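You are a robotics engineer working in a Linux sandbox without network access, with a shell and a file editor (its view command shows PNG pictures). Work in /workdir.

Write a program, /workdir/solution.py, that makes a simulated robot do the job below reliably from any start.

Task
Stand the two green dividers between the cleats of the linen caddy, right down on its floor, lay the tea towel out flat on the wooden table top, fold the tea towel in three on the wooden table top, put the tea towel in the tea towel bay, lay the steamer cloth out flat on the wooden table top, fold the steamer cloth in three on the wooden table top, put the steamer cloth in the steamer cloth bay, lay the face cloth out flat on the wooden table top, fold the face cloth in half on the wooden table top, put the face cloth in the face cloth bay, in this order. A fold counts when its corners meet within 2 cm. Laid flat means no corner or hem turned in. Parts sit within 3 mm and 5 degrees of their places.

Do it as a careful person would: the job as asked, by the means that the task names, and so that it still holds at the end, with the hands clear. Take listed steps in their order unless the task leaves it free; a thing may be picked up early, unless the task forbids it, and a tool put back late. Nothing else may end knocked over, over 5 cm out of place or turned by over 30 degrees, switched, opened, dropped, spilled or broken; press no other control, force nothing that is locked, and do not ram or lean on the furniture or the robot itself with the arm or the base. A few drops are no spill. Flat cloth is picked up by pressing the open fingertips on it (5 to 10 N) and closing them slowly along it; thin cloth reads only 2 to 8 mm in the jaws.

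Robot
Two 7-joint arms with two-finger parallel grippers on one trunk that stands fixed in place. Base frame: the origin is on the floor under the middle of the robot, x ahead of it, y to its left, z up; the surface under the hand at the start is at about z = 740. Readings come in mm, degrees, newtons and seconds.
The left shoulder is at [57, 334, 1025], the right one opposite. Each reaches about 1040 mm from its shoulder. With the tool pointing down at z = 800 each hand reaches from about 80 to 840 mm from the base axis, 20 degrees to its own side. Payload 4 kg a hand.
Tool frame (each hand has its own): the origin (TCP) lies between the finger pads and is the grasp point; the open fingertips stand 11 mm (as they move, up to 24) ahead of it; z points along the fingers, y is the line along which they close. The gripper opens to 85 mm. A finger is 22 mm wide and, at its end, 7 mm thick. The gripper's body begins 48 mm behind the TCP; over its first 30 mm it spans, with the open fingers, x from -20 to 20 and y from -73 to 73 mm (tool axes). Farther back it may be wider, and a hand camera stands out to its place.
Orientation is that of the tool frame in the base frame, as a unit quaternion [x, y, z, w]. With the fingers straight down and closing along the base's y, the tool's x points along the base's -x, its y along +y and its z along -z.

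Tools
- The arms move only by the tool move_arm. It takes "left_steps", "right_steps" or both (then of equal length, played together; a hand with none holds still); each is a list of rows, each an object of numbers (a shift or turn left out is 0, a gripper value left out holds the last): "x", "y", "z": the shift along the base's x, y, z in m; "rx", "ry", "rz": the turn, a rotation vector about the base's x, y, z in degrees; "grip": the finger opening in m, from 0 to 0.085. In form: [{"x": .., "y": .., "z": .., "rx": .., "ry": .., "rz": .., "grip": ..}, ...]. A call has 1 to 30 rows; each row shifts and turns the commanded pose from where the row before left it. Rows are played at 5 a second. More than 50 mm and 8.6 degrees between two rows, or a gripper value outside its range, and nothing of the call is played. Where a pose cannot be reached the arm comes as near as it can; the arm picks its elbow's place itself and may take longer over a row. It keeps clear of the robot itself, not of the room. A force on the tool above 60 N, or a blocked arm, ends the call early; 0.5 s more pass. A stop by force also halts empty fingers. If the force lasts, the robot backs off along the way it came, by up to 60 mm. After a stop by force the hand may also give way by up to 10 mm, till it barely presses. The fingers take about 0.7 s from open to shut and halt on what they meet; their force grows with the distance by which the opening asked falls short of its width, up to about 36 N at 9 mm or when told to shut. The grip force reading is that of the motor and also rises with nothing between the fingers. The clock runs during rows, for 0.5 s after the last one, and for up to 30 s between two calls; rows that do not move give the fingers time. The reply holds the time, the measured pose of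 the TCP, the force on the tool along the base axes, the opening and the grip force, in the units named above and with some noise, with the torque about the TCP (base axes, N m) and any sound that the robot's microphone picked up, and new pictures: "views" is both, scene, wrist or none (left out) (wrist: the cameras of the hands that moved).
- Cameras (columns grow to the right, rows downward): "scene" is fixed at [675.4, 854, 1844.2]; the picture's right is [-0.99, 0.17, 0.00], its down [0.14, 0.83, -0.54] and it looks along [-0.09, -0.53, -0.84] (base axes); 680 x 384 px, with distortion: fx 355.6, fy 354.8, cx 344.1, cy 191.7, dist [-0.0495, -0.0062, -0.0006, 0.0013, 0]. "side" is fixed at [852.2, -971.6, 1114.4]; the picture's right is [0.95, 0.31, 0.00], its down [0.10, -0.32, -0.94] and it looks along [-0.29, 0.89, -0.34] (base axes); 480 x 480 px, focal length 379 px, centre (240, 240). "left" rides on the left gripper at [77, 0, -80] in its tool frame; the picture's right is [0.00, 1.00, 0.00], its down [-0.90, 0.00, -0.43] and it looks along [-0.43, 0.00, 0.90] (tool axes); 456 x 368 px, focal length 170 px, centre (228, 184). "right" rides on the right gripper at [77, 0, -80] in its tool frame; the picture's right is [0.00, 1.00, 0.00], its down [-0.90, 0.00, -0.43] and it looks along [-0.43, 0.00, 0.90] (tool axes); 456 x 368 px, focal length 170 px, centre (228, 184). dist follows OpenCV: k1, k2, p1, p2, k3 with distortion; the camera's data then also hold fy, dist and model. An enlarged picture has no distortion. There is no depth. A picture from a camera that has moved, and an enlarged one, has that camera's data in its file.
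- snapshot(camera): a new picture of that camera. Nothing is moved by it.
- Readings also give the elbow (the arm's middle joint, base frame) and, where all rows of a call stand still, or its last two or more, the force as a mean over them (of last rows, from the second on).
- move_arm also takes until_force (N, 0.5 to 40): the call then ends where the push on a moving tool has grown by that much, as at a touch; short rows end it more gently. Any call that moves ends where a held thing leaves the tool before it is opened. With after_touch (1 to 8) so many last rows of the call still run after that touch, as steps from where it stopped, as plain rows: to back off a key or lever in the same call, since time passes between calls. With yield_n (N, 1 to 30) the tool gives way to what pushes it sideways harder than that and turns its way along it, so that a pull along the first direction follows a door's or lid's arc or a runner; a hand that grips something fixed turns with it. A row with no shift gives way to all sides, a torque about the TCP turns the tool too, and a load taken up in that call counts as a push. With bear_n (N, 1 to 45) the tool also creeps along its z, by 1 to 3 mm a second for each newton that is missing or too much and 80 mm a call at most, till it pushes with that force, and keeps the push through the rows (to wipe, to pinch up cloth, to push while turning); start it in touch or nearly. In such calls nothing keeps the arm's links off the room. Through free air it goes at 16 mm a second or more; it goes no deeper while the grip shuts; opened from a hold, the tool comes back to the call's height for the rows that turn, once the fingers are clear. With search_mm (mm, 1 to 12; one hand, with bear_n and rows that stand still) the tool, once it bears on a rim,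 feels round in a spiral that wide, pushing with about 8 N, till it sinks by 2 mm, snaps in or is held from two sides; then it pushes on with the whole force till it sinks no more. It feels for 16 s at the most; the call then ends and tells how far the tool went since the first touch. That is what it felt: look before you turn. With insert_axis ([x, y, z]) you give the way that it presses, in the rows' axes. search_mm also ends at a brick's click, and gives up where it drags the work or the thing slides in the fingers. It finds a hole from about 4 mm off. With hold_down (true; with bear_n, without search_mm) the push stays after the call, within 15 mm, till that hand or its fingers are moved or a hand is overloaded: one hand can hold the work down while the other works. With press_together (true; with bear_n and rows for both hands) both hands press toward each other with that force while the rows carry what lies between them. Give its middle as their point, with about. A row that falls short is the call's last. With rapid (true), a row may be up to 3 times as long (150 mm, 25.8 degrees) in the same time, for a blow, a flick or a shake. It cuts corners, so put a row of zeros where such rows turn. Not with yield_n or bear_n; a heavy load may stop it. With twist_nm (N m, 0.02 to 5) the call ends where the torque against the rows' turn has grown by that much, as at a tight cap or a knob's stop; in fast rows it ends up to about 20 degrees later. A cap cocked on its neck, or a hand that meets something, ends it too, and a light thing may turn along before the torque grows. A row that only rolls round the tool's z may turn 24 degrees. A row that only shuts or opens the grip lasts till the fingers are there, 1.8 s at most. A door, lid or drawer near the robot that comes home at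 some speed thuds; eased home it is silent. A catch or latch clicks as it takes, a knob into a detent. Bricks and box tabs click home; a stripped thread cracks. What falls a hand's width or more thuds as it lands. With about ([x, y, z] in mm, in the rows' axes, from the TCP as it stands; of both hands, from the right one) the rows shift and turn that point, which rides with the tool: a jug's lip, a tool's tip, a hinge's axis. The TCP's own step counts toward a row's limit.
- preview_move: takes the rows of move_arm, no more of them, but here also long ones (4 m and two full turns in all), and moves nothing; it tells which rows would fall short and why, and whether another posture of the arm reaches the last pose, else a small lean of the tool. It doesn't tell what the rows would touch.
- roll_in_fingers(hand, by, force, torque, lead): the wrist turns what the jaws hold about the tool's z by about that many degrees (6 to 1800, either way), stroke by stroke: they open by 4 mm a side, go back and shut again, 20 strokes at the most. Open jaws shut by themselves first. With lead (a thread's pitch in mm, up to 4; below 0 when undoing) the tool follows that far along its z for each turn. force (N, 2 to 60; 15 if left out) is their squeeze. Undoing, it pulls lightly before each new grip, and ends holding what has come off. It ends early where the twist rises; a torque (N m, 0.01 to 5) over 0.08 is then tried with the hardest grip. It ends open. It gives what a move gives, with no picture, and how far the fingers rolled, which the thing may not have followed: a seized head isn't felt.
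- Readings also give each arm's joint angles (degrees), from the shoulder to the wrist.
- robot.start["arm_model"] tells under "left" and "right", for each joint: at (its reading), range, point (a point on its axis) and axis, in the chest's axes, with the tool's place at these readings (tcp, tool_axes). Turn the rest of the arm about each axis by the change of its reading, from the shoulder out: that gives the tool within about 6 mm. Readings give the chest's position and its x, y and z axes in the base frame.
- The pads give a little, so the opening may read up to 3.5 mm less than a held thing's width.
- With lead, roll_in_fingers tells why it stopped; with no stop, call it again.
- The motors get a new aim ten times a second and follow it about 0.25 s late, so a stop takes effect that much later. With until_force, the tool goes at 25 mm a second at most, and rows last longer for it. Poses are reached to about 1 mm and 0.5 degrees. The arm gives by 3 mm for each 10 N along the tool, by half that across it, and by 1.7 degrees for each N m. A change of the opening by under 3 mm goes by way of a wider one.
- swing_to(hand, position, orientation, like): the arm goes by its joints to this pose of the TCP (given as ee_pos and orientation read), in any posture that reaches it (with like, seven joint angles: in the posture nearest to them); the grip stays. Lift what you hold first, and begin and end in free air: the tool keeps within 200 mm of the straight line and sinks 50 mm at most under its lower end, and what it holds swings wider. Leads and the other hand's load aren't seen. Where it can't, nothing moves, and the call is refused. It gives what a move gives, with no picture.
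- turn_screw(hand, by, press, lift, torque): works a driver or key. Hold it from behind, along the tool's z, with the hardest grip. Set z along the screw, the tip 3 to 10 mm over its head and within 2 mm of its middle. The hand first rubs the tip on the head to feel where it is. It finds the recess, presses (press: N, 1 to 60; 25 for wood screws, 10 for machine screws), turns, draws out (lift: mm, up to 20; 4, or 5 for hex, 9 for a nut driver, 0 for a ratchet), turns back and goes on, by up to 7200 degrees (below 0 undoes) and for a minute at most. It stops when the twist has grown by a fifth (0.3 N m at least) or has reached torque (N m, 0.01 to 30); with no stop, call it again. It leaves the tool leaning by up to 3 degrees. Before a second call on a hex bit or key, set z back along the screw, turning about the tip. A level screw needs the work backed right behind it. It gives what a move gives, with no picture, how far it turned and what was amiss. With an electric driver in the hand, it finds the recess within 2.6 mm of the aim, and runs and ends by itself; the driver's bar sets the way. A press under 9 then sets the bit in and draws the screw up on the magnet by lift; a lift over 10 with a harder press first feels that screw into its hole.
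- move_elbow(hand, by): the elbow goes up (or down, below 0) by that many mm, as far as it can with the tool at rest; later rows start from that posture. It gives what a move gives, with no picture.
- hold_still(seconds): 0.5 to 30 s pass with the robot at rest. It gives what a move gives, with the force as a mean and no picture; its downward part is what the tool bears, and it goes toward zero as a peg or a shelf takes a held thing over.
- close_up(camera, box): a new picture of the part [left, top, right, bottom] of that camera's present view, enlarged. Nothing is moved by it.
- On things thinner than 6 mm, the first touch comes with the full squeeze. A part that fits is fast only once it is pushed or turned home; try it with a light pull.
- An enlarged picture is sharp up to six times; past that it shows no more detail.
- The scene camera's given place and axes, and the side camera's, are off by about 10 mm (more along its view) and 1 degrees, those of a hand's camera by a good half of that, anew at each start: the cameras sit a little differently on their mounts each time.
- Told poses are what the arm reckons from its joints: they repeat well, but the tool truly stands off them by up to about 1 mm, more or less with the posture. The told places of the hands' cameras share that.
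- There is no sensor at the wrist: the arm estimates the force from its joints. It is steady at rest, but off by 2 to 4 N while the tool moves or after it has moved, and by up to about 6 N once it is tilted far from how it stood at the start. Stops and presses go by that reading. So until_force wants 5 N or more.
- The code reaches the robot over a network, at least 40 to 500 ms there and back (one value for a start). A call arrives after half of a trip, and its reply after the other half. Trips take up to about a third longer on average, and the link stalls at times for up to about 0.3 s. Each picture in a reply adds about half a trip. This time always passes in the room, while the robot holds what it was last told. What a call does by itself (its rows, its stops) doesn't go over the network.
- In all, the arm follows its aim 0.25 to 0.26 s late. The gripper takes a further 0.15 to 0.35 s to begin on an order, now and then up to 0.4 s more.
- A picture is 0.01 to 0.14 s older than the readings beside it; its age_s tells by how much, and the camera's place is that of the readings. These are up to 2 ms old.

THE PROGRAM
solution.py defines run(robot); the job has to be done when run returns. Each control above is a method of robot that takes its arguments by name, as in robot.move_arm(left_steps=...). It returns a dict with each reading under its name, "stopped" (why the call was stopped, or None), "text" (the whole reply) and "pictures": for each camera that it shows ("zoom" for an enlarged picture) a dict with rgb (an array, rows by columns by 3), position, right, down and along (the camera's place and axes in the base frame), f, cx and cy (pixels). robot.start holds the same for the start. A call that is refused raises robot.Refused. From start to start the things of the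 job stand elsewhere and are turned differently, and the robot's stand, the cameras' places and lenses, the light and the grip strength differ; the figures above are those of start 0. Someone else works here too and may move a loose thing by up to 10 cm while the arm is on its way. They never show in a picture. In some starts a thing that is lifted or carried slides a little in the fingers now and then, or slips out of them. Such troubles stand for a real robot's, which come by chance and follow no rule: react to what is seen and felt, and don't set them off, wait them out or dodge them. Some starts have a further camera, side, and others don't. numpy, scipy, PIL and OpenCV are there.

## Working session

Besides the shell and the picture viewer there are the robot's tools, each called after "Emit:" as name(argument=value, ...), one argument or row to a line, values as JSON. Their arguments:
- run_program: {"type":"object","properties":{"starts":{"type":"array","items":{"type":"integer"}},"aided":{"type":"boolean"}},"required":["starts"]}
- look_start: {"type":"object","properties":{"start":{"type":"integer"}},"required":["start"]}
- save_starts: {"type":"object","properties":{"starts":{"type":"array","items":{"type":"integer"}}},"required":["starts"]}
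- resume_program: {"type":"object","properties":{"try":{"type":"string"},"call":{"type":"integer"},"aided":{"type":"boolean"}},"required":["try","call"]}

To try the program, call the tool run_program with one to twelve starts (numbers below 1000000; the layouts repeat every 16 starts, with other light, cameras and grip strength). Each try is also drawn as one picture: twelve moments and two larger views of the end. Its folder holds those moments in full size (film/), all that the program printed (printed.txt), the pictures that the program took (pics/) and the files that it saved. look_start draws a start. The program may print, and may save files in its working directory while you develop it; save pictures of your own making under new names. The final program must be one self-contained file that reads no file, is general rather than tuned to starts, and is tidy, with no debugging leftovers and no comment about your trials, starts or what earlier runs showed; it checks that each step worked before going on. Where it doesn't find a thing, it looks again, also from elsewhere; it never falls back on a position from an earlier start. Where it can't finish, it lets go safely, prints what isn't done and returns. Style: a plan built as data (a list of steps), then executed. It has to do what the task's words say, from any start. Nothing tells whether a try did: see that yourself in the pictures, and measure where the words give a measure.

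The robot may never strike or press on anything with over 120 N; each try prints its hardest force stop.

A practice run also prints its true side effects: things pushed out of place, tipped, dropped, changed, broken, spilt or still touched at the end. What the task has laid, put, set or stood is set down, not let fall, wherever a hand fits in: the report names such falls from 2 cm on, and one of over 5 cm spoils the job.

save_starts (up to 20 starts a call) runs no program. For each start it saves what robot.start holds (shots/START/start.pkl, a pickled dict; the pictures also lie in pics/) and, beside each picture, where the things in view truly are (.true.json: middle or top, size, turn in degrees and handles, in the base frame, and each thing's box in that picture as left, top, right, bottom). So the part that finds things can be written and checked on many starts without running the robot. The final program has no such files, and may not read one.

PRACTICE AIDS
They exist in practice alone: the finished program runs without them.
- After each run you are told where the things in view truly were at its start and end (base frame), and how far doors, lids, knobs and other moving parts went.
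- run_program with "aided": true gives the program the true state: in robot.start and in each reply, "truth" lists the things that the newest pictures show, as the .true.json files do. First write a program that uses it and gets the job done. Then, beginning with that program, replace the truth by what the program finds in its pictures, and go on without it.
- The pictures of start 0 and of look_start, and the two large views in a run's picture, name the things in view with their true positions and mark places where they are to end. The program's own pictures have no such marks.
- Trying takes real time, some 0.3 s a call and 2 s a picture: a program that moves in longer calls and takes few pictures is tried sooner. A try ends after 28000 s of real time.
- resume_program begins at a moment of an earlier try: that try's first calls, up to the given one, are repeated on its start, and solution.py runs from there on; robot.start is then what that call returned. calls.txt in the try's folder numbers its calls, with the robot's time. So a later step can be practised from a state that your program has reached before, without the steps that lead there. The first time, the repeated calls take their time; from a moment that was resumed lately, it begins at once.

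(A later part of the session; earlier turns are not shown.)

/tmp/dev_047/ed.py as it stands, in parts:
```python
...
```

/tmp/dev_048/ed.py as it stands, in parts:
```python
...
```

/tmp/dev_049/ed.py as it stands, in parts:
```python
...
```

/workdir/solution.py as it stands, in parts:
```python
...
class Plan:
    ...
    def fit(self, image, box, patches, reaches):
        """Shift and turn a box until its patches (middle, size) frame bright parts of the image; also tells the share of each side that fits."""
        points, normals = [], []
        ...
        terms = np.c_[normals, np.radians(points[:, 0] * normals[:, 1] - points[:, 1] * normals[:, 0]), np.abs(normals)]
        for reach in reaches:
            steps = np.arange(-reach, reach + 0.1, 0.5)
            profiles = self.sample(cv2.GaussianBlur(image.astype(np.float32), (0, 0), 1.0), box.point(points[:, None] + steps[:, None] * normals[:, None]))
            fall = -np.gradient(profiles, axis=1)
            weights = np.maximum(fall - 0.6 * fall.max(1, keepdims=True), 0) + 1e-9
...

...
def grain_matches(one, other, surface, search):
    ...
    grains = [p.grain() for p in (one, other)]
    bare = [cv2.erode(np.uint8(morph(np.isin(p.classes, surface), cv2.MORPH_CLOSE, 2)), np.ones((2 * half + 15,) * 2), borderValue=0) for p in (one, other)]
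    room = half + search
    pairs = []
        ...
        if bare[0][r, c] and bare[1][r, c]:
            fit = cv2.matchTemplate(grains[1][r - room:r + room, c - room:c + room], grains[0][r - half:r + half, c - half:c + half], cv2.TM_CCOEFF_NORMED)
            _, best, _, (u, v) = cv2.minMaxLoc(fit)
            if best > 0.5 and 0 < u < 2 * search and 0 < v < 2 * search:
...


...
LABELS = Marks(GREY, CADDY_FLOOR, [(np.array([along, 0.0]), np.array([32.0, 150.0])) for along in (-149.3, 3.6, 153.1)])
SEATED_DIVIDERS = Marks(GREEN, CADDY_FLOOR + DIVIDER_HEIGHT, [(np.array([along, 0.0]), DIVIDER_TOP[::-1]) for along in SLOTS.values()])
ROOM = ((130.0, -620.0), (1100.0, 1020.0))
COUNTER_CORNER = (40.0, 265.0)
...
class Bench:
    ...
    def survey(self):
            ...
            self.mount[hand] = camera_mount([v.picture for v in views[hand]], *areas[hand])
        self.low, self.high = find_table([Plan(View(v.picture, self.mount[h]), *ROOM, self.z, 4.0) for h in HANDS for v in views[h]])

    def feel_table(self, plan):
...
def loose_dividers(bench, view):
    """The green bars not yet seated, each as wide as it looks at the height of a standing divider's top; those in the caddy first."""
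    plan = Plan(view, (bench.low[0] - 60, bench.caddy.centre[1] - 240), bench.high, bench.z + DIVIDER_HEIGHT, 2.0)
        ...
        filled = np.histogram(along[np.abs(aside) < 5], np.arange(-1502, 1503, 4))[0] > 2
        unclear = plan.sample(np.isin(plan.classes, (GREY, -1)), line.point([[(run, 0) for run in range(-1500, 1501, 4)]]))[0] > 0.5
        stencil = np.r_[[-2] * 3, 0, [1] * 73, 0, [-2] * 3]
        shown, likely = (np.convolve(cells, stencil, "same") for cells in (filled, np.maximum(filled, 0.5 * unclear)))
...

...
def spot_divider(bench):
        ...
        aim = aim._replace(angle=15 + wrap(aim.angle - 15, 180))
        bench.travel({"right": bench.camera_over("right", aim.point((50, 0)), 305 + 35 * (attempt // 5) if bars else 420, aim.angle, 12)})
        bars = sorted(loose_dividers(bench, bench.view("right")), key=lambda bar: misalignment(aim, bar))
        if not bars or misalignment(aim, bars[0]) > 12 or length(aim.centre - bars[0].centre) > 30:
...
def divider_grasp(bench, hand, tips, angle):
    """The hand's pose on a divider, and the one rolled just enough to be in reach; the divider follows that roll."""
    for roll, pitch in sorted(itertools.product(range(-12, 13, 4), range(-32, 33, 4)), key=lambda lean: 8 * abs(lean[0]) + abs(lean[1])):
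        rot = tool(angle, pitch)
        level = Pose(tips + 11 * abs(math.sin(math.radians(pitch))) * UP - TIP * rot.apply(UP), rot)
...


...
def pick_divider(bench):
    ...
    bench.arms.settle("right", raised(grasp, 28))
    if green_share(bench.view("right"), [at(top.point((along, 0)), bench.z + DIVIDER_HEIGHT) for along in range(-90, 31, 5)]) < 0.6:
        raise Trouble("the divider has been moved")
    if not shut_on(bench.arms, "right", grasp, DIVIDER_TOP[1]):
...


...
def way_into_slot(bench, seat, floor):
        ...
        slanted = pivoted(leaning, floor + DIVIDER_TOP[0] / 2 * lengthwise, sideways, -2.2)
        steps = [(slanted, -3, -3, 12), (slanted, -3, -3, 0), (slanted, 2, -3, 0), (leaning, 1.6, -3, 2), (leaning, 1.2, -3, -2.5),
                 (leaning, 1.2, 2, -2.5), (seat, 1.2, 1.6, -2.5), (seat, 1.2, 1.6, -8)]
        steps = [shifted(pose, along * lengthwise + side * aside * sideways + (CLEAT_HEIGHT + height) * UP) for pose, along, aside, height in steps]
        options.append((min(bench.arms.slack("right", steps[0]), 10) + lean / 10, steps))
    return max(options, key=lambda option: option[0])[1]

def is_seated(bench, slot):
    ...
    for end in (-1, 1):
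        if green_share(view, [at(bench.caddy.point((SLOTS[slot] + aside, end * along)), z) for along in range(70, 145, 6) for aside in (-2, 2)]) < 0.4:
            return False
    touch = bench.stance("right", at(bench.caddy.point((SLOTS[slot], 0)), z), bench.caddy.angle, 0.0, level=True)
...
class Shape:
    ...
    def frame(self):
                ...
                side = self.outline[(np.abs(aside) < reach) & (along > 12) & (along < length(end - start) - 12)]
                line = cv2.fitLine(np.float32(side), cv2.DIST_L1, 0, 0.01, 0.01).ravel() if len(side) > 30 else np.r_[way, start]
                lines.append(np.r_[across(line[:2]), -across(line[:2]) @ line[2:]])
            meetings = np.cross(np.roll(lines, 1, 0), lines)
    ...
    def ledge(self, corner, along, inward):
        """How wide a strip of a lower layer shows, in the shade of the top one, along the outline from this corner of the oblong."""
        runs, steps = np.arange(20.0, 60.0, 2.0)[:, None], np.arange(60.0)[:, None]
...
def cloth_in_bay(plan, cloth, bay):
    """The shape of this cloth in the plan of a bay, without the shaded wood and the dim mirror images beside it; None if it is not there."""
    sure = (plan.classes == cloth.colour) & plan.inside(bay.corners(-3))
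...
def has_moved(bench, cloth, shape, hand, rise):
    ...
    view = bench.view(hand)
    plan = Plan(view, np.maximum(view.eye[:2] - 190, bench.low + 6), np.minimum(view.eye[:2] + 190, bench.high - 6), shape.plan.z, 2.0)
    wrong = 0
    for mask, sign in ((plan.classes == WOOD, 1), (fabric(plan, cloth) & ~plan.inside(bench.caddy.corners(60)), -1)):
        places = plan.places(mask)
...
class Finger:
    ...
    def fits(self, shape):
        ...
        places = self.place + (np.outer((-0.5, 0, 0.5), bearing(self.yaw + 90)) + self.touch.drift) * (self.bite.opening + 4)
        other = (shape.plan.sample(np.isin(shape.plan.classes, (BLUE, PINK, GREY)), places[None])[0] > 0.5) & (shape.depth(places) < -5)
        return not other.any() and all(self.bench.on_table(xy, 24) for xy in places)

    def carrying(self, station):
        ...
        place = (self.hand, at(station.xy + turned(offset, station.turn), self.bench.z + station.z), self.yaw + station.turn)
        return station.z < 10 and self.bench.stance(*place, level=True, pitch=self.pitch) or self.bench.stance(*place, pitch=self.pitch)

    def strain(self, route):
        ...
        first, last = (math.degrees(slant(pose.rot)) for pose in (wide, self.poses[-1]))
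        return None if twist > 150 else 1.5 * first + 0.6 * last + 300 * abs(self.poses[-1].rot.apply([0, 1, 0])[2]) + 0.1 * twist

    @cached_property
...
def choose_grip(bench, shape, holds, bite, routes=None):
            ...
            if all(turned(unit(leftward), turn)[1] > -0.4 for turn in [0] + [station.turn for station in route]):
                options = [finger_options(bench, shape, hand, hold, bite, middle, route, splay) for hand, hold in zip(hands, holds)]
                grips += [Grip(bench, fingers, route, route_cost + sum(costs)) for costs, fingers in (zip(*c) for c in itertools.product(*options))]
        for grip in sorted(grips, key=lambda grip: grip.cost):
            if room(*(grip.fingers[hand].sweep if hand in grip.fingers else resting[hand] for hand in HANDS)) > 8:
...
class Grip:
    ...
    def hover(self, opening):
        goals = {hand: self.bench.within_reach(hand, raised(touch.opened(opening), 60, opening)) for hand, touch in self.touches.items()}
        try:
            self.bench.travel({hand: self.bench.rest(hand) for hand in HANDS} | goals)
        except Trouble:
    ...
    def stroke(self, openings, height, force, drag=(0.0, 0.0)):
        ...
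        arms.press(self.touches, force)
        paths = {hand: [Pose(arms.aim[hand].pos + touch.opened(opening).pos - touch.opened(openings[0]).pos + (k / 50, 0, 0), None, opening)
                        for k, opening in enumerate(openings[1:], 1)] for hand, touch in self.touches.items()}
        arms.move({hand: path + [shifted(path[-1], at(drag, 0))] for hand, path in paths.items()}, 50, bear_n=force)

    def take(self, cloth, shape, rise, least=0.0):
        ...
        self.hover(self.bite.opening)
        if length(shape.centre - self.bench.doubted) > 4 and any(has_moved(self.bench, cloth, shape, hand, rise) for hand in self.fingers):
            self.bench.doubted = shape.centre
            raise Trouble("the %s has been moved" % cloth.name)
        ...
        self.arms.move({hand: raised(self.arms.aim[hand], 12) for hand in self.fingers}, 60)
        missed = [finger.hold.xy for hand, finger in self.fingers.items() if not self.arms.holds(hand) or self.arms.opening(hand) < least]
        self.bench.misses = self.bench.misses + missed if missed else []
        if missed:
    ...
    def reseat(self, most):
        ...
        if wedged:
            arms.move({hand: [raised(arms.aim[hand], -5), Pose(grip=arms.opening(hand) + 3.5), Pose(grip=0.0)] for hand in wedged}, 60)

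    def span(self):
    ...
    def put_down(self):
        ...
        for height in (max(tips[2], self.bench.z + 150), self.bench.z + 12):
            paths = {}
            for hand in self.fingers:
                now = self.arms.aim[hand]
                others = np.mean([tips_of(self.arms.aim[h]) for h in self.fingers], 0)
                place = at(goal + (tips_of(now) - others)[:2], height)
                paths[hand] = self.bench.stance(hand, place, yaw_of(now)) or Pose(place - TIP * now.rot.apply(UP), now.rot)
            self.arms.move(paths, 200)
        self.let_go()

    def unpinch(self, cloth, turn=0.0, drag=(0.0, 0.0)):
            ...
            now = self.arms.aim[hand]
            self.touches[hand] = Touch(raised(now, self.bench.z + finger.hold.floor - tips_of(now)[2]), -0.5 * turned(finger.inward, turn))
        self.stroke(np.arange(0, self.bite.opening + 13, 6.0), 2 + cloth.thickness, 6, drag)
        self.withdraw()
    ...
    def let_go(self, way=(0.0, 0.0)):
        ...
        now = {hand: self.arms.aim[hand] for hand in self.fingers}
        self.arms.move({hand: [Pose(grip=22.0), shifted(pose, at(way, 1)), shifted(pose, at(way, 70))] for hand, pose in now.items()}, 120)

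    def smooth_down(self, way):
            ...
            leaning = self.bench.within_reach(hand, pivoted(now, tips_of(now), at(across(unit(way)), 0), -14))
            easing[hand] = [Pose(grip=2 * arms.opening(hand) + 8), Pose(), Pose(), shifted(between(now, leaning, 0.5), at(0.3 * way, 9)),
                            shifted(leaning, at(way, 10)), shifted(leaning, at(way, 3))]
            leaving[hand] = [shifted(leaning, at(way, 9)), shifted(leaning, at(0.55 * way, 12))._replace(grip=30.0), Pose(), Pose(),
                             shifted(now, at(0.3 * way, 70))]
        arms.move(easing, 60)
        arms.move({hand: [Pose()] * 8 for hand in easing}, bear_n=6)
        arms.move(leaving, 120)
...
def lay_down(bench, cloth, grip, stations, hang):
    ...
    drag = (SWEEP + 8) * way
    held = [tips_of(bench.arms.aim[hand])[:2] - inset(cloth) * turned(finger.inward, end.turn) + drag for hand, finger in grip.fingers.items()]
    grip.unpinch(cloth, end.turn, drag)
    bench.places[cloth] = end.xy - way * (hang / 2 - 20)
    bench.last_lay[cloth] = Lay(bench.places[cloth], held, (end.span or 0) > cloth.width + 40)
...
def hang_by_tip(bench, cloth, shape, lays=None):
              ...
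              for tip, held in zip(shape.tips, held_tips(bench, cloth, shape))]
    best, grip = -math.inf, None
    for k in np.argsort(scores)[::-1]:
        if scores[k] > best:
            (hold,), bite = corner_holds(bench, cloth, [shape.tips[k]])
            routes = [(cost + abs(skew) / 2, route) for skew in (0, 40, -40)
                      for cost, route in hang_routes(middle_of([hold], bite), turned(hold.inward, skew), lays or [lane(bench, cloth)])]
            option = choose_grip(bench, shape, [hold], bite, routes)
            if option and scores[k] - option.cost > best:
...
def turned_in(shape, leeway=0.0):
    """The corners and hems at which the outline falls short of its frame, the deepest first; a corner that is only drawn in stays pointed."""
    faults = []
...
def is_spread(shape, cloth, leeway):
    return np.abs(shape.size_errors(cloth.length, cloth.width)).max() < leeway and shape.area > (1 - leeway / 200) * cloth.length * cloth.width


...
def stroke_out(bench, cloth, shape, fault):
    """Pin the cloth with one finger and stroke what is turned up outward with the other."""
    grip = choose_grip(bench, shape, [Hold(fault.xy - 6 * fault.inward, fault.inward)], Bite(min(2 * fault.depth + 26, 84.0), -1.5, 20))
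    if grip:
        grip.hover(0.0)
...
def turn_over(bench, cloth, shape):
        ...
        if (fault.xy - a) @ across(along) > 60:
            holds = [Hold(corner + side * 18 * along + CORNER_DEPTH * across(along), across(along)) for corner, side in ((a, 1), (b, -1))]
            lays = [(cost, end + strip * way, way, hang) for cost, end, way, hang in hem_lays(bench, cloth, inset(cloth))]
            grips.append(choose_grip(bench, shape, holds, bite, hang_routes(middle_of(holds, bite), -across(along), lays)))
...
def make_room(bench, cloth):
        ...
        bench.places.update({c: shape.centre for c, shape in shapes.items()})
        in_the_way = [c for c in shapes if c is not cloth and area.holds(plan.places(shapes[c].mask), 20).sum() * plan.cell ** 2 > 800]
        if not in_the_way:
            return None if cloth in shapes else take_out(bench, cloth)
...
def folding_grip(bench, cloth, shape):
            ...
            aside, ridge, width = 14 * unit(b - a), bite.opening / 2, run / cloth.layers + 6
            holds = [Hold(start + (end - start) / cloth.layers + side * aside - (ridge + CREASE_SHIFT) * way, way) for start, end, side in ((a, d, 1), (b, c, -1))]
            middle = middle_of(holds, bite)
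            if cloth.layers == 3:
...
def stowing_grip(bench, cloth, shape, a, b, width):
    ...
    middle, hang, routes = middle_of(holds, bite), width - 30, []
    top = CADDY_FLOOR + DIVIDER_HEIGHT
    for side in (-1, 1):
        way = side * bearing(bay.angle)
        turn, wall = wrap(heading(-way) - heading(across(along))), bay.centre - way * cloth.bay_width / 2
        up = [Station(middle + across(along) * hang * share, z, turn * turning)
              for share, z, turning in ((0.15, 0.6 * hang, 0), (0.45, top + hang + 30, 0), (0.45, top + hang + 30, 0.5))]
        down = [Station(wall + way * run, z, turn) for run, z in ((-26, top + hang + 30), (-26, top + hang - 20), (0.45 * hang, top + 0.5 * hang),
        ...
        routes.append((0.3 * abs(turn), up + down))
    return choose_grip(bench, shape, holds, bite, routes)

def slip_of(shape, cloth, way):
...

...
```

```bash
cd /workdir && cp -r dev /tmp/dev_050 && cat > /tmp/tidy1.py <<'EOF'
exec(open('/workdir/dev/ed.py').read())
sub('p2_view', '''            profiles = self.sample(cv2.GaussianBlur(image.astype(np.float32), (0, 0), 1.0), box.point(points[:, None] + steps[:, None] * normals[:, None]))
''', '''            profiles = self.sample(smooth, box.point(points[:, None] + steps[:, None] * normals[:, None]))
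''')
sub('p2_view', '''        for reach in reaches:
            steps =''', '''        smooth = cv2.GaussianBlur(image.astype(np.float32), (0, 0), 1.0)
        for reach in reaches:
            steps =''')
sub('p2_view', '''"""Shift and turn a box until its patches (middle, size) frame bright parts of the image; also tells the share of each side that fits."""''',
 '''"""Move a box till its patches (middle, size) frame bright parts of the image; also tells how much of each side fits."""''')
sub('p2_view', '''    bare = [cv2.erode(np.uint8(morph(np.isin(p.classes, surface), cv2.MORPH_CLOSE, 2)), np.ones((2 * half + 15,) * 2), borderValue=0) for p in (one, other)]
''', '''    surfaces = [morph(np.isin(p.classes, surface), cv2.MORPH_CLOSE, 2) for p in (one, other)]
    bare = [cv2.erode(np.uint8(mask), np.ones((2 * half + 15,) * 2), borderValue=0) for mask in surfaces]
''')
sub('p2_view', '''            fit = cv2.matchTemplate(grains[1][r - room:r + room, c - room:c + room], grains[0][r - half:r + half, c - half:c + half], cv2.TM_CCOEFF_NORMED)
''', '''            patch, field = (grain[r - size:r + size, c - size:c + size] for grain, size in zip(grains, (half, room)))
            fit = cv2.matchTemplate(field, patch, cv2.TM_CCOEFF_NORMED)
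''')
sub('p3_bench', '''SEATED_DIVIDERS = Marks(GREEN, CADDY_FLOOR + DIVIDER_HEIGHT, [(np.array([along, 0.0]), DIVIDER_TOP[::-1]) for along in SLOTS.values()])''',
'''SEATED_DIVIDERS = Marks(GREEN, CADDY_FLOOR + DIVIDER_HEIGHT,
                        [(np.array([along, 0.0]), DIVIDER_TOP[::-1]) for along in SLOTS.values()])''')
sub('p3_bench', '''        self.low, self.high = find_table([Plan(View(v.picture, self.mount[h]), *ROOM, self.z, 4.0) for h in HANDS for v in views[h]])
''', '''        trued = [View(view.picture, self.mount[hand]) for hand in HANDS for view in views[hand]]
        self.low, self.high = find_table([Plan(view, *ROOM, self.z, 4.0) for view in trued])
''')
sub('p4_dividers', '''"""The green bars not yet seated, each as wide as it looks at the height of a standing divider's top; those in the caddy first."""''',
 '''"""The green bars not yet seated, as they look at the height of a standing divider's top; those in the caddy first."""''')
sub('p4_dividers', '''        unclear = plan.sample(np.isin(plan.classes, (GREY, -1)), line.point([[(run, 0) for run in range(-1500, 1501, 4)]]))[0] > 0.5
''', '''        track = line.point([[(run, 0) for run in range(-1500, 1501, 4)]])
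        unclear = plan.sample(np.isin(plan.classes, (GREY, -1)), track)[0] > 0.5
''')
sub('p4_dividers', '''        bench.travel({"right": bench.camera_over("right", aim.point((50, 0)), 305 + 35 * (attempt // 5) if bars else 420, aim.angle, 12)})
''', '''        height = 305 + 35 * (attempt // 5) if bars else 420
        bench.travel({"right": bench.camera_over("right", aim.point((50, 0)), height, aim.angle, 12)})
''')
sub('p4_dividers', '''    for roll, pitch in sorted(itertools.product(range(-12, 13, 4), range(-32, 33, 4)), key=lambda lean: 8 * abs(lean[0]) + abs(lean[1])):
''', '''    leans = itertools.product(range(-12, 13, 4), range(-32, 33, 4))
    for roll, pitch in sorted(leans, key=lambda lean: 8 * abs(lean[0]) + abs(lean[1])):
''')
sub('p4_dividers', '''    if green_share(bench.view("right"), [at(top.point((along, 0)), bench.z + DIVIDER_HEIGHT) for along in range(-90, 31, 5)]) < 0.6:
''', '''    ridge = [at(top.point((along, 0)), bench.z + DIVIDER_HEIGHT) for along in range(-90, 31, 5)]
    if green_share(bench.view("right"), ridge) < 0.6:
''')
sub('p4_dividers', '''        steps = [(slanted, -3, -3, 12), (slanted, -3, -3, 0), (slanted, 2, -3, 0), (leaning, 1.6, -3, 2), (leaning, 1.2, -3, -2.5),
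                 (leaning, 1.2, 2, -2.5), (seat, 1.2, 1.6, -2.5), (seat, 1.2, 1.6, -8)]
        steps = [shifted(pose, along * lengthwise + side * aside * sideways + (CLEAT_HEIGHT + height) * UP) for pose, along, aside, height in steps]
''', '''        steps = [(slanted, -3, -3, 12), (slanted, -3, -3, 0), (slanted, 2, -3, 0), (leaning, 1.6, -3, 2),
                 (leaning, 1.2, -3, -2.5), (leaning, 1.2, 2, -2.5), (seat, 1.2, 1.6, -2.5), (seat, 1.2, 1.6, -8)]
        steps = [shifted(pose, along * lengthwise + side * aside * sideways + (CLEAT_HEIGHT + height) * UP)
                 for pose, along, aside, height in steps]
''')
sub('p4_dividers', '''        if green_share(view, [at(bench.caddy.point((SLOTS[slot] + aside, end * along)), z) for along in range(70, 145, 6) for aside in (-2, 2)]) < 0.4:
''', '''        places = bench.caddy.point([(SLOTS[slot] + aside, end * along) for along in range(70, 145, 6) for aside in (-2, 2)])
        if green_share(view, np.insert(places, 2, z, 1)) < 0.4:
''')
sub('p5_shape', '''                line = cv2.fitLine(np.float32(side), cv2.DIST_L1, 0, 0.01, 0.01).ravel() if len(side) > 30 else np.r_[way, start]
''', '''                line = cv2.fitLine(np.float32(side), cv2.DIST_L1, 0, 0.01, 0.01).ravel() if len(side) > 30 else np.r_[way, start]
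''')
sub('p5_shape', '''"""How wide a strip of a lower layer shows, in the shade of the top one, along the outline from this corner of the oblong."""''',
 '''"""How wide a strip of a lower layer shows, in the top one's shade, along the outline from this corner of the oblong."""''')
sub('p5_shape', '''"""The shape of this cloth in the plan of a bay, without the shaded wood and the dim mirror images beside it; None if it is not there."""''',
 '''"""The shape of this cloth in the plan of a bay, if any, without the shaded wood and the dim mirror images beside it."""''')
sub('p5_shape', '''    plan = Plan(view, np.maximum(view.eye[:2] - 190, bench.low + 6), np.minimum(view.eye[:2] + 190, bench.high - 6), shape.plan.z, 2.0)
    wrong = 0
''', '''    low, high = np.maximum(view.eye[:2] - 190, bench.low + 6), np.minimum(view.eye[:2] + 190, bench.high - 6)
    plan, wrong = Plan(view, low, high, shape.plan.z, 2.0), 0
''')
sub('p6_grip', '''        other = (shape.plan.sample(np.isin(shape.plan.classes, (BLUE, PINK, GREY)), places[None])[0] > 0.5) & (shape.depth(places) < -5)
        return not other.any() and all(''', '''        on_cloth = shape.plan.sample(np.isin(shape.plan.classes, (BLUE, PINK, GREY)), places[None])[0] > 0.5
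        return not np.any(on_cloth & (shape.depth(places) < -5)) and all(''')
sub('p6_grip', '''        return station.z < 10 and self.bench.stance(*place, level=True, pitch=self.pitch) or self.bench.stance(*place, pitch=self.pitch)
''', '''        level = station.z < 10 and self.bench.stance(*place, level=True, pitch=self.pitch)
        return level or self.bench.stance(*place, pitch=self.pitch)
''')
sub('p6_grip', '''        return None if twist > 150 else 1.5 * first + 0.6 * last + 300 * abs(self.poses[-1].rot.apply([0, 1, 0])[2]) + 0.1 * twist
''', '''        unevenness = abs(self.poses[-1].rot.apply([0, 1, 0])[2])
        return None if twist > 150 else 1.5 * first + 0.6 * last + 300 * unevenness + 0.1 * twist
''')
sub('p6_grip', '''                options = [finger_options(bench, shape, hand, hold, bite, middle, route, splay) for hand, hold in zip(hands, holds)]
                grips += [Grip(bench, fingers, route, route_cost + sum(costs)) for costs, fingers in (zip(*c) for c in itertools.product(*options))]
''', '''                options = [finger_options(bench, shape, *part, bite, middle, route, splay) for part in zip(hands, holds)]
                for costs, fingers in (zip(*choice) for choice in itertools.product(*options)):
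                    grips.append(Grip(bench, fingers, route, route_cost + sum(costs)))
''')
sub('p6_grip', '''        goals = {hand: self.bench.within_reach(hand, raised(touch.opened(opening), 60, opening)) for hand, touch in self.touches.items()}
''', '''        goals = {hand: self.bench.within_reach(hand, raised(touch.opened(opening), 60, opening))
                 for hand, touch in self.touches.items()}
''')
sub('p6_grip', '''        paths = {hand: [Pose(arms.aim[hand].pos + touch.opened(opening).pos - touch.opened(openings[0]).pos + (k / 50, 0, 0), None, opening)
                        for k, opening in enumerate(openings[1:], 1)] for hand, touch in self.touches.items()}
        arms.move({hand: path + [shifted(path[-1], at(drag, 0))] for hand, path in paths.items()}, 50, bear_n=force)
''', '''        paths = {}
        for hand, touch in self.touches.items():
            # A row that only works the fingers would wait for them, so each row also shifts by a hair.
            offset, hair = arms.aim[hand].pos - touch.opened(openings[0]).pos, np.array([0.02, 0, 0])
            path = [Pose(touch.opened(opening).pos + offset + k * hair, None, opening) for k, opening in enumerate(openings)]
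            paths[hand] = path[1:] + [shifted(path[-1], at(drag, 0))]
        arms.move(paths, 50, bear_n=force)
''')
sub('p6_grip', '''        if length(shape.centre - self.bench.doubted) > 4 and any(has_moved(self.bench, cloth, shape, hand, rise) for hand in self.fingers):
''', '''        seen_twice = length(shape.centre - self.bench.doubted) <= 4
        if not seen_twice and any(has_moved(self.bench, cloth, shape, hand, rise) for hand in self.fingers):
''')
sub('p6_grip', '''        missed = [finger.hold.xy for hand, finger in self.fingers.items() if not self.arms.holds(hand) or self.arms.opening(hand) < least]
''', '''        missed = [f.hold.xy for hand, f in self.fingers.items() if not self.arms.holds(hand) or self.arms.opening(hand) < least]
''')
sub('p6_grip', '''            arms.move({hand: [raised(arms.aim[hand], -5), Pose(grip=arms.opening(hand) + 3.5), Pose(grip=0.0)] for hand in wedged}, 60)
''', '''            arms.move({h: [raised(arms.aim[h], -5), Pose(grip=arms.opening(h) + 3.5), Pose(grip=0.0)] for h in wedged}, 60)
''')
sub('p6_grip', '''            self.touches[hand] = Touch(raised(now, self.bench.z + finger.hold.floor - tips_of(now)[2]), -0.5 * turned(finger.inward, turn))
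''', '''            lowered = raised(now, self.bench.z + finger.hold.floor - tips_of(now)[2])
            self.touches[hand] = Touch(lowered, -0.5 * turned(finger.inward, turn))
''')
sub('p6_grip', '''        self.arms.move({hand: [Pose(grip=22.0), shifted(pose, at(way, 1)), shifted(pose, at(way, 70))] for hand, pose in now.items()}, 120)
''', '''        self.arms.move({h: [Pose(grip=22.0), shifted(now[h], at(way, 1)), shifted(now[h], at(way, 70))] for h in now}, 120)
''')
sub('p6_grip', '''            easing[hand] = [Pose(grip=2 * arms.opening(hand) + 8), Pose(), Pose(), shifted(between(now, leaning, 0.5), at(0.3 * way, 9)),
                            shifted(leaning, at(way, 10)), shifted(leaning, at(way, 3))]
            leaving[hand] = [shifted(leaning, at(way, 9)), shifted(leaning, at(0.55 * way, 12))._replace(grip=30.0), Pose(), Pose(),
                             shifted(now, at(0.3 * way, 70))]
''', '''            easing[hand] = [Pose(grip=2 * arms.opening(hand) + 8), Pose(), Pose(),
                            shifted(between(now, leaning, 0.5), at(0.3 * way, 9)),
                            shifted(leaning, at(way, 10)), shifted(leaning, at(way, 3))]
            leaving[hand] = [shifted(leaning, at(way, 9)), shifted(leaning, at(0.55 * way, 12))._replace(grip=30.0),
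                             Pose(), Pose(), shifted(now, at(0.3 * way, 70))]
''')
sub('p7_cloth', '''    held = [tips_of(bench.arms.aim[hand])[:2] - inset(cloth) * turned(finger.inward, end.turn) + drag for hand, finger in grip.fingers.items()]
''', '''    held = [tips_of(bench.arms.aim[hand])[:2] - inset(cloth) * turned(finger.inward, end.turn) + drag
            for hand, finger in grip.fingers.items()]
''')
sub('p7_cloth', '''            routes = [(cost + abs(skew) / 2, route) for skew in (0, 40, -40)
                      for cost, route in hang_routes(middle_of([hold], bite), turned(hold.inward, skew), lays or [lane(bench, cloth)])]
''', '''            routes = [(cost + abs(skew) / 2, route) for skew in (0, 40, -40)
                      for cost, route in hang_routes(middle_of([hold], bite), turned(hold.inward, skew), lays)]
''')
sub('p7_cloth', '''    best, grip = -math.inf, None
''', '''    best, grip, lays = -math.inf, None, lays or [lane(bench, cloth)]
''')
sub('p7_cloth', '''"""The corners and hems at which the outline falls short of its frame, the deepest first; a corner that is only drawn in stays pointed."""''',
 '''"""Where the outline falls short of its frame, the deepest first; a corner that is only drawn in stays pointed."""''')
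sub('p7_cloth', '''    return np.abs(shape.size_errors(cloth.length, cloth.width)).max() < leeway and shape.area > (1 - leeway / 200) * cloth.length * cloth.width
''', '''    error = np.abs(shape.size_errors(cloth.length, cloth.width)).max()
    return error < leeway and shape.area > (1 - leeway / 200) * cloth.length * cloth.width
''')
sub('p7_cloth', '''    grip = choose_grip(bench, shape, [Hold(fault.xy - 6 * fault.inward, fault.inward)], Bite(min(2 * fault.depth + 26, 84.0), -1.5, 20))
''', '''    hold, bite = Hold(fault.xy - 6 * fault.inward, fault.inward), Bite(min(2 * fault.depth + 26, 84.0), -1.5, 20)
    grip = choose_grip(bench, shape, [hold], bite)
''')
sub('p7_cloth', '''            holds = [Hold(corner + side * 18 * along + CORNER_DEPTH * across(along), across(along)) for corner, side in ((a, 1), (b, -1))]
''', '''            holds = [Hold(xy + CORNER_DEPTH * across(along), across(along)) for xy in (a + 18 * along, b - 18 * along)]
''')
sub('p7_cloth', '''        in_the_way = [c for c in shapes if c is not cloth and area.holds(plan.places(shapes[c].mask), 20).sum() * plan.cell ** 2 > 800]
''', '''        in_the_way = [c for c, shape in shapes.items()
                      if c is not cloth and area.holds(plan.places(shape.mask), 20).sum() * plan.cell ** 2 > 800]
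''')
sub('p7_cloth', '''            holds = [Hold(start + (end - start) / cloth.layers + side * aside - (ridge + CREASE_SHIFT) * way, way) for start, end, side in ((a, d, 1), (b, c, -1))]
''', '''            crease = a + (d - a) / cloth.layers + aside, b + (c - b) / cloth.layers - aside
            holds = [Hold(xy - (ridge + CREASE_SHIFT) * way, way) for xy in crease]
''')
sub('p7_cloth', '''        down = [Station(wall + way * run, z, turn) for run, z in ((-26, top + hang + 30), (-26, top + hang - 20), (0.45 * hang, top + 0.5 * hang),
                                                                  (0.9 * hang, CADDY_FLOOR + 0.35 * hang), ((cloth.bay_width - width) / 2 + hang + 3, CADDY_FLOOR + 9))]
        routes.append((0.3 * abs(turn), up + down))
''', '''        routes.append((0.3 * abs(turn), up + [Station(wall + way * run, z, turn) for run, z in down]))
''')
sub('p7_cloth', '''    top = CADDY_FLOOR + DIVIDER_HEIGHT
''', '''    top = CADDY_FLOOR + DIVIDER_HEIGHT
    down = ((-26, top + hang + 30), (-26, top + hang - 20), (0.45 * hang, top + 0.5 * hang),
            (0.9 * hang, CADDY_FLOOR + 0.35 * hang), ((cloth.bay_width - width) / 2 + hang + 3, CADDY_FLOOR + 9))
''')
sub('p7_cloth', '''"""The hold at which the top layer of a fold lies farthest off, and the shift that puts it right; way points to the leading edge."""''',
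 '''"""Where the top layer of a fold lies farthest off, and the shift that puts it right; way points to the leading edge."""''')
sub('p7_cloth', '''        return Slip(Hold(wide.middle + (excess + 22 - wide.width / 2) * way, unit(narrow.middle - wide.middle), CADDY_FLOOR), -excess * way)
''', '''        place = wide.middle + (excess + 22 - wide.width / 2) * way
        return Slip(Hold(place, unit(narrow.middle - wide.middle), CADDY_FLOOR), -excess * way)
''')
sub('p7_cloth', '''    slips = [Slip(Hold(corner - 36 * side * along + 24 * inward, inward, CADDY_FLOOR), aside - shape.ledge(corner, -side * along, inward) * inward)
             for side, corner in corners.items()]
''', '''    slips = [Slip(Hold(corner - 36 * side * along + 24 * inward, inward, CADDY_FLOOR),
                  aside - shape.ledge(corner, -side * along, inward) * inward) for side, corner in corners.items()]
''')
sub('p7_cloth', '''"""Right a top layer that has slid in its bay: a thin one is drawn back, a thick one pinned and stroked out; False if there is no need."""''',
 '''"""Draw back a thin top layer that has slid in its bay, or pin a thick one and stroke it out; False if there is no need."""''')
sub('p7_cloth', '''    openings, drag = ([60.0, 60.0], shift + 2 * unit(shift)) if cloth.layers == 3 else (np.linspace(42, 72, 6), (0.0, 0.0))
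''', '''    openings, drag = ([60.0, 60.0], shift + 2 * unit(shift)) if cloth.layers == 3 else (np.linspace(42, 72, 6), (0.0, 0.0))
''')
sub('p7_cloth', '''    grip = is_folded(shape, cloth, 3) and stowing_grip(bench, cloth, shape, *np.roll(shape.frame, -edge, 0)[:2], shape.sides.min())
''', '''    a, b = np.roll(shape.frame, -edge, 0)[:2]
    grip = is_folded(shape, cloth, 3) and stowing_grip(bench, cloth, shape, a, b, shape.sides.min())
''')
sub('p8_plan', '''        except (Trouble, robot.Refused) as trouble:''', '''        except (Trouble, robot.Refused, ValueError, cv2.error) as trouble:''')
EOF
python3 /tmp/tidy1.py; cat dev/p[0-9]_*.py > solution.py; python3 -m py_compile solution.py; awk 'length>131{print FILENAME":"FNR": "length}' dev/p[0-9]_*.py; cd /tmp && timeout 200 python3 /tmp/smoke4.py 2>&1 | tail -12; timeout 200 python3 /tmp/smoke5.py 2>&1 | tail -12; cd /workdir; timeout 100 python3 dev/an24.py | tail -5
```

```text
dev/p1_arms.py:112: 132
dev/p2_view.py:5: 135
dev/p4_dividers.py:123: 132
dev/p7_cloth.py:34: 132
dev/p7_cloth.py:89: 134
dev/p7_cloth.py:252: 132
dev/p7_cloth.py:270: 135
dev/p7_cloth.py:366: 133
135 7 tea ok out 31 -4 34 58 1.0 2
135 16 ste ok out 21 -9 32 55 1.0 2
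135 24 fac ie folded in its bay out 16 -7 55 79 1.0 4
136 18 tea ok out 33 0 70 95 1.0 5
136 35 ste ok out 22 -1 32 56 1.0 2
137 17 tea ok out 25 6 33 57 1.0 2
137 28 ste ie folded in its bay out 25 2 30 54 1.0 2
138 13 tea ok out 23 1 34 58 1.0 2
138 29 ste ok out 18 4 32 55 1.0 2
139 10 tea ok out 18 -5 34 58 1.0 2
139 21 ste ok out 20 3 69 93 1.0 5
139 33 fac ie folded in its bay out 16 0 52 75 1.0 4
139 tea r y-2 sl3 gap457 sk-2 t8 hold [ -41 -105] pin [-39 -45] | ste r y-2 sl0 gap492 sk34 t8 hold [ -21 -116] pin [-20 -56] | fac r y88 sl0 gap492 sk20 t7 hold [  26 -104] pin [ -45 -103]
141 fac r y90 sl0 gap534 sk12 t7 hold [ 29 -91] pin [-42 -92]
142 fac r y-91 sl0 gap554 sk0 t11 hold [ 29 -94] pin [-42 -93]
143 
144 fac r y-89 sl0 gap554 sk3 t11 hold [ 24 -91] pin [-47 -91]
145 fac r y87 sl0 gap476 sk23 t7 hold [ 31 -98] pin [-40 -96]
146 fac r y86 sl0 gap491 sk20 t7 hold [ 29 -92] pin [-42 -88]
147 
148 
149 fac r y90 sl0 gap533 sk13 t7 hold [ 36 -92] pin [-35 -93]
150 
151 fac r y-86 sl0 gap554 sk7 t11 hold [ 58 -88] pin [-13 -92]
76 [ 558.  186. 1044.] [([501.0, 235.0], 139, 14)]
78 [ 527.  212. 1044.] [([502.0, 231.0], 140, 14)]
81 [ 577.  169. 1044.] [([500.0, 233.0], 139, 14)]
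83 [ 536.  206. 1043.] [([501.0, 235.0], 139, 14)]
84 zoom [ 536.  206. 1043.]
```

```bash
cd /workdir && cat /tmp/dev_050/p[0-9]_*.py > /tmp/old_sol.py && cat dev/lib.py | head -30; ls runs/050_start141/pics | head -24; cat > /tmp/cmp.py <<'EOF'
import sys; sys.path[:0]=['/tmp','/workdir','/workdir/dev']
import numpy as np, glob
import old_sol as O, solution as N
from lib import load
fs=sorted(glob.glob('/workdir/runs/050_start141/pics/*_right.png'))[1:5]
pics=[load(f) for f in fs]
for M in (O,N):
    v=M.View(pics[0],np.zeros(6))
    c=M.find_caddy(v,740.,M.LABELS)
    fl=c.corners(20)
    print(c.centre,c.angle, M.camera_mount(pics,fl.min(0),fl.max(0),746.,(M.PINE,M.GREY)))
EOF
python3 /tmp/cmp.py
```

```text
import pickle, json, glob, os, sys
from PIL import Image
for _f in sorted(glob.glob('/workdir/dev/p[0-9]*_*.py')): exec(compile(open(_f).read(), _f, 'exec'))
def load(f):
    d = json.load(open(f[:-4] + '.json')); d = {k: (np.array(v) if isinstance(v, list) else v) for k, v in d.items()}
    d['rgb'] = np.array(Image.open(f).convert('RGB')); return d
def show(ims, cols=3, out='/tmp/m.png', flip=False):
    ims = [np.stack([i] * 3, -1) if i.ndim == 2 else i for i in ims]
    ims = [np.clip(i, 0, 255).astype(np.uint8) if i.dtype != bool else i.astype(np.uint8) * 255 for i in ims]
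    if flip: ims = [i[::-1, ::-1] for i in ims]
    h = max(i.shape[0] for i in ims) + 2; w = max(i.shape[1] for i in ims) + 2; cols = min(cols, len(ims))
    W = np.zeros((h * ((len(ims) + cols - 1) // cols), w * cols, 3), np.uint8)
    for k, i in enumerate(ims): W[k // cols * h:k // cols * h + i.shape[0], k % cols * w:k % cols * w + i.shape[1]] = i
    Image.fromarray(W).save(out)
def V(*a): return np.array(a, float)
000_left.json
000_left.png
000_right.json
000_right.png
000_scene.json
000_scene.png
000_side.json
000_side.png
005_left.json
005_left.png
006_right.json
006_right.png
009_left.json
009_left.png
010_right.json
010_right.png
013_left.json
013_left.png
014_right.json
014_right.png
016_left.json
016_left.png
018_right.json
018_right.png
[ 530.77042331 -202.15603862] -0.5144608939858669 [ 2.96746248 -2.5260888  -2.2641604   0.19883337  0.5734852  -0.47448787]
[ 530.77042331 -202.15603862] -0.5144608939858669 [ 2.96746248 -2.5260888  -2.2641604   0.19883337  0.5734852  -0.47448787]
```

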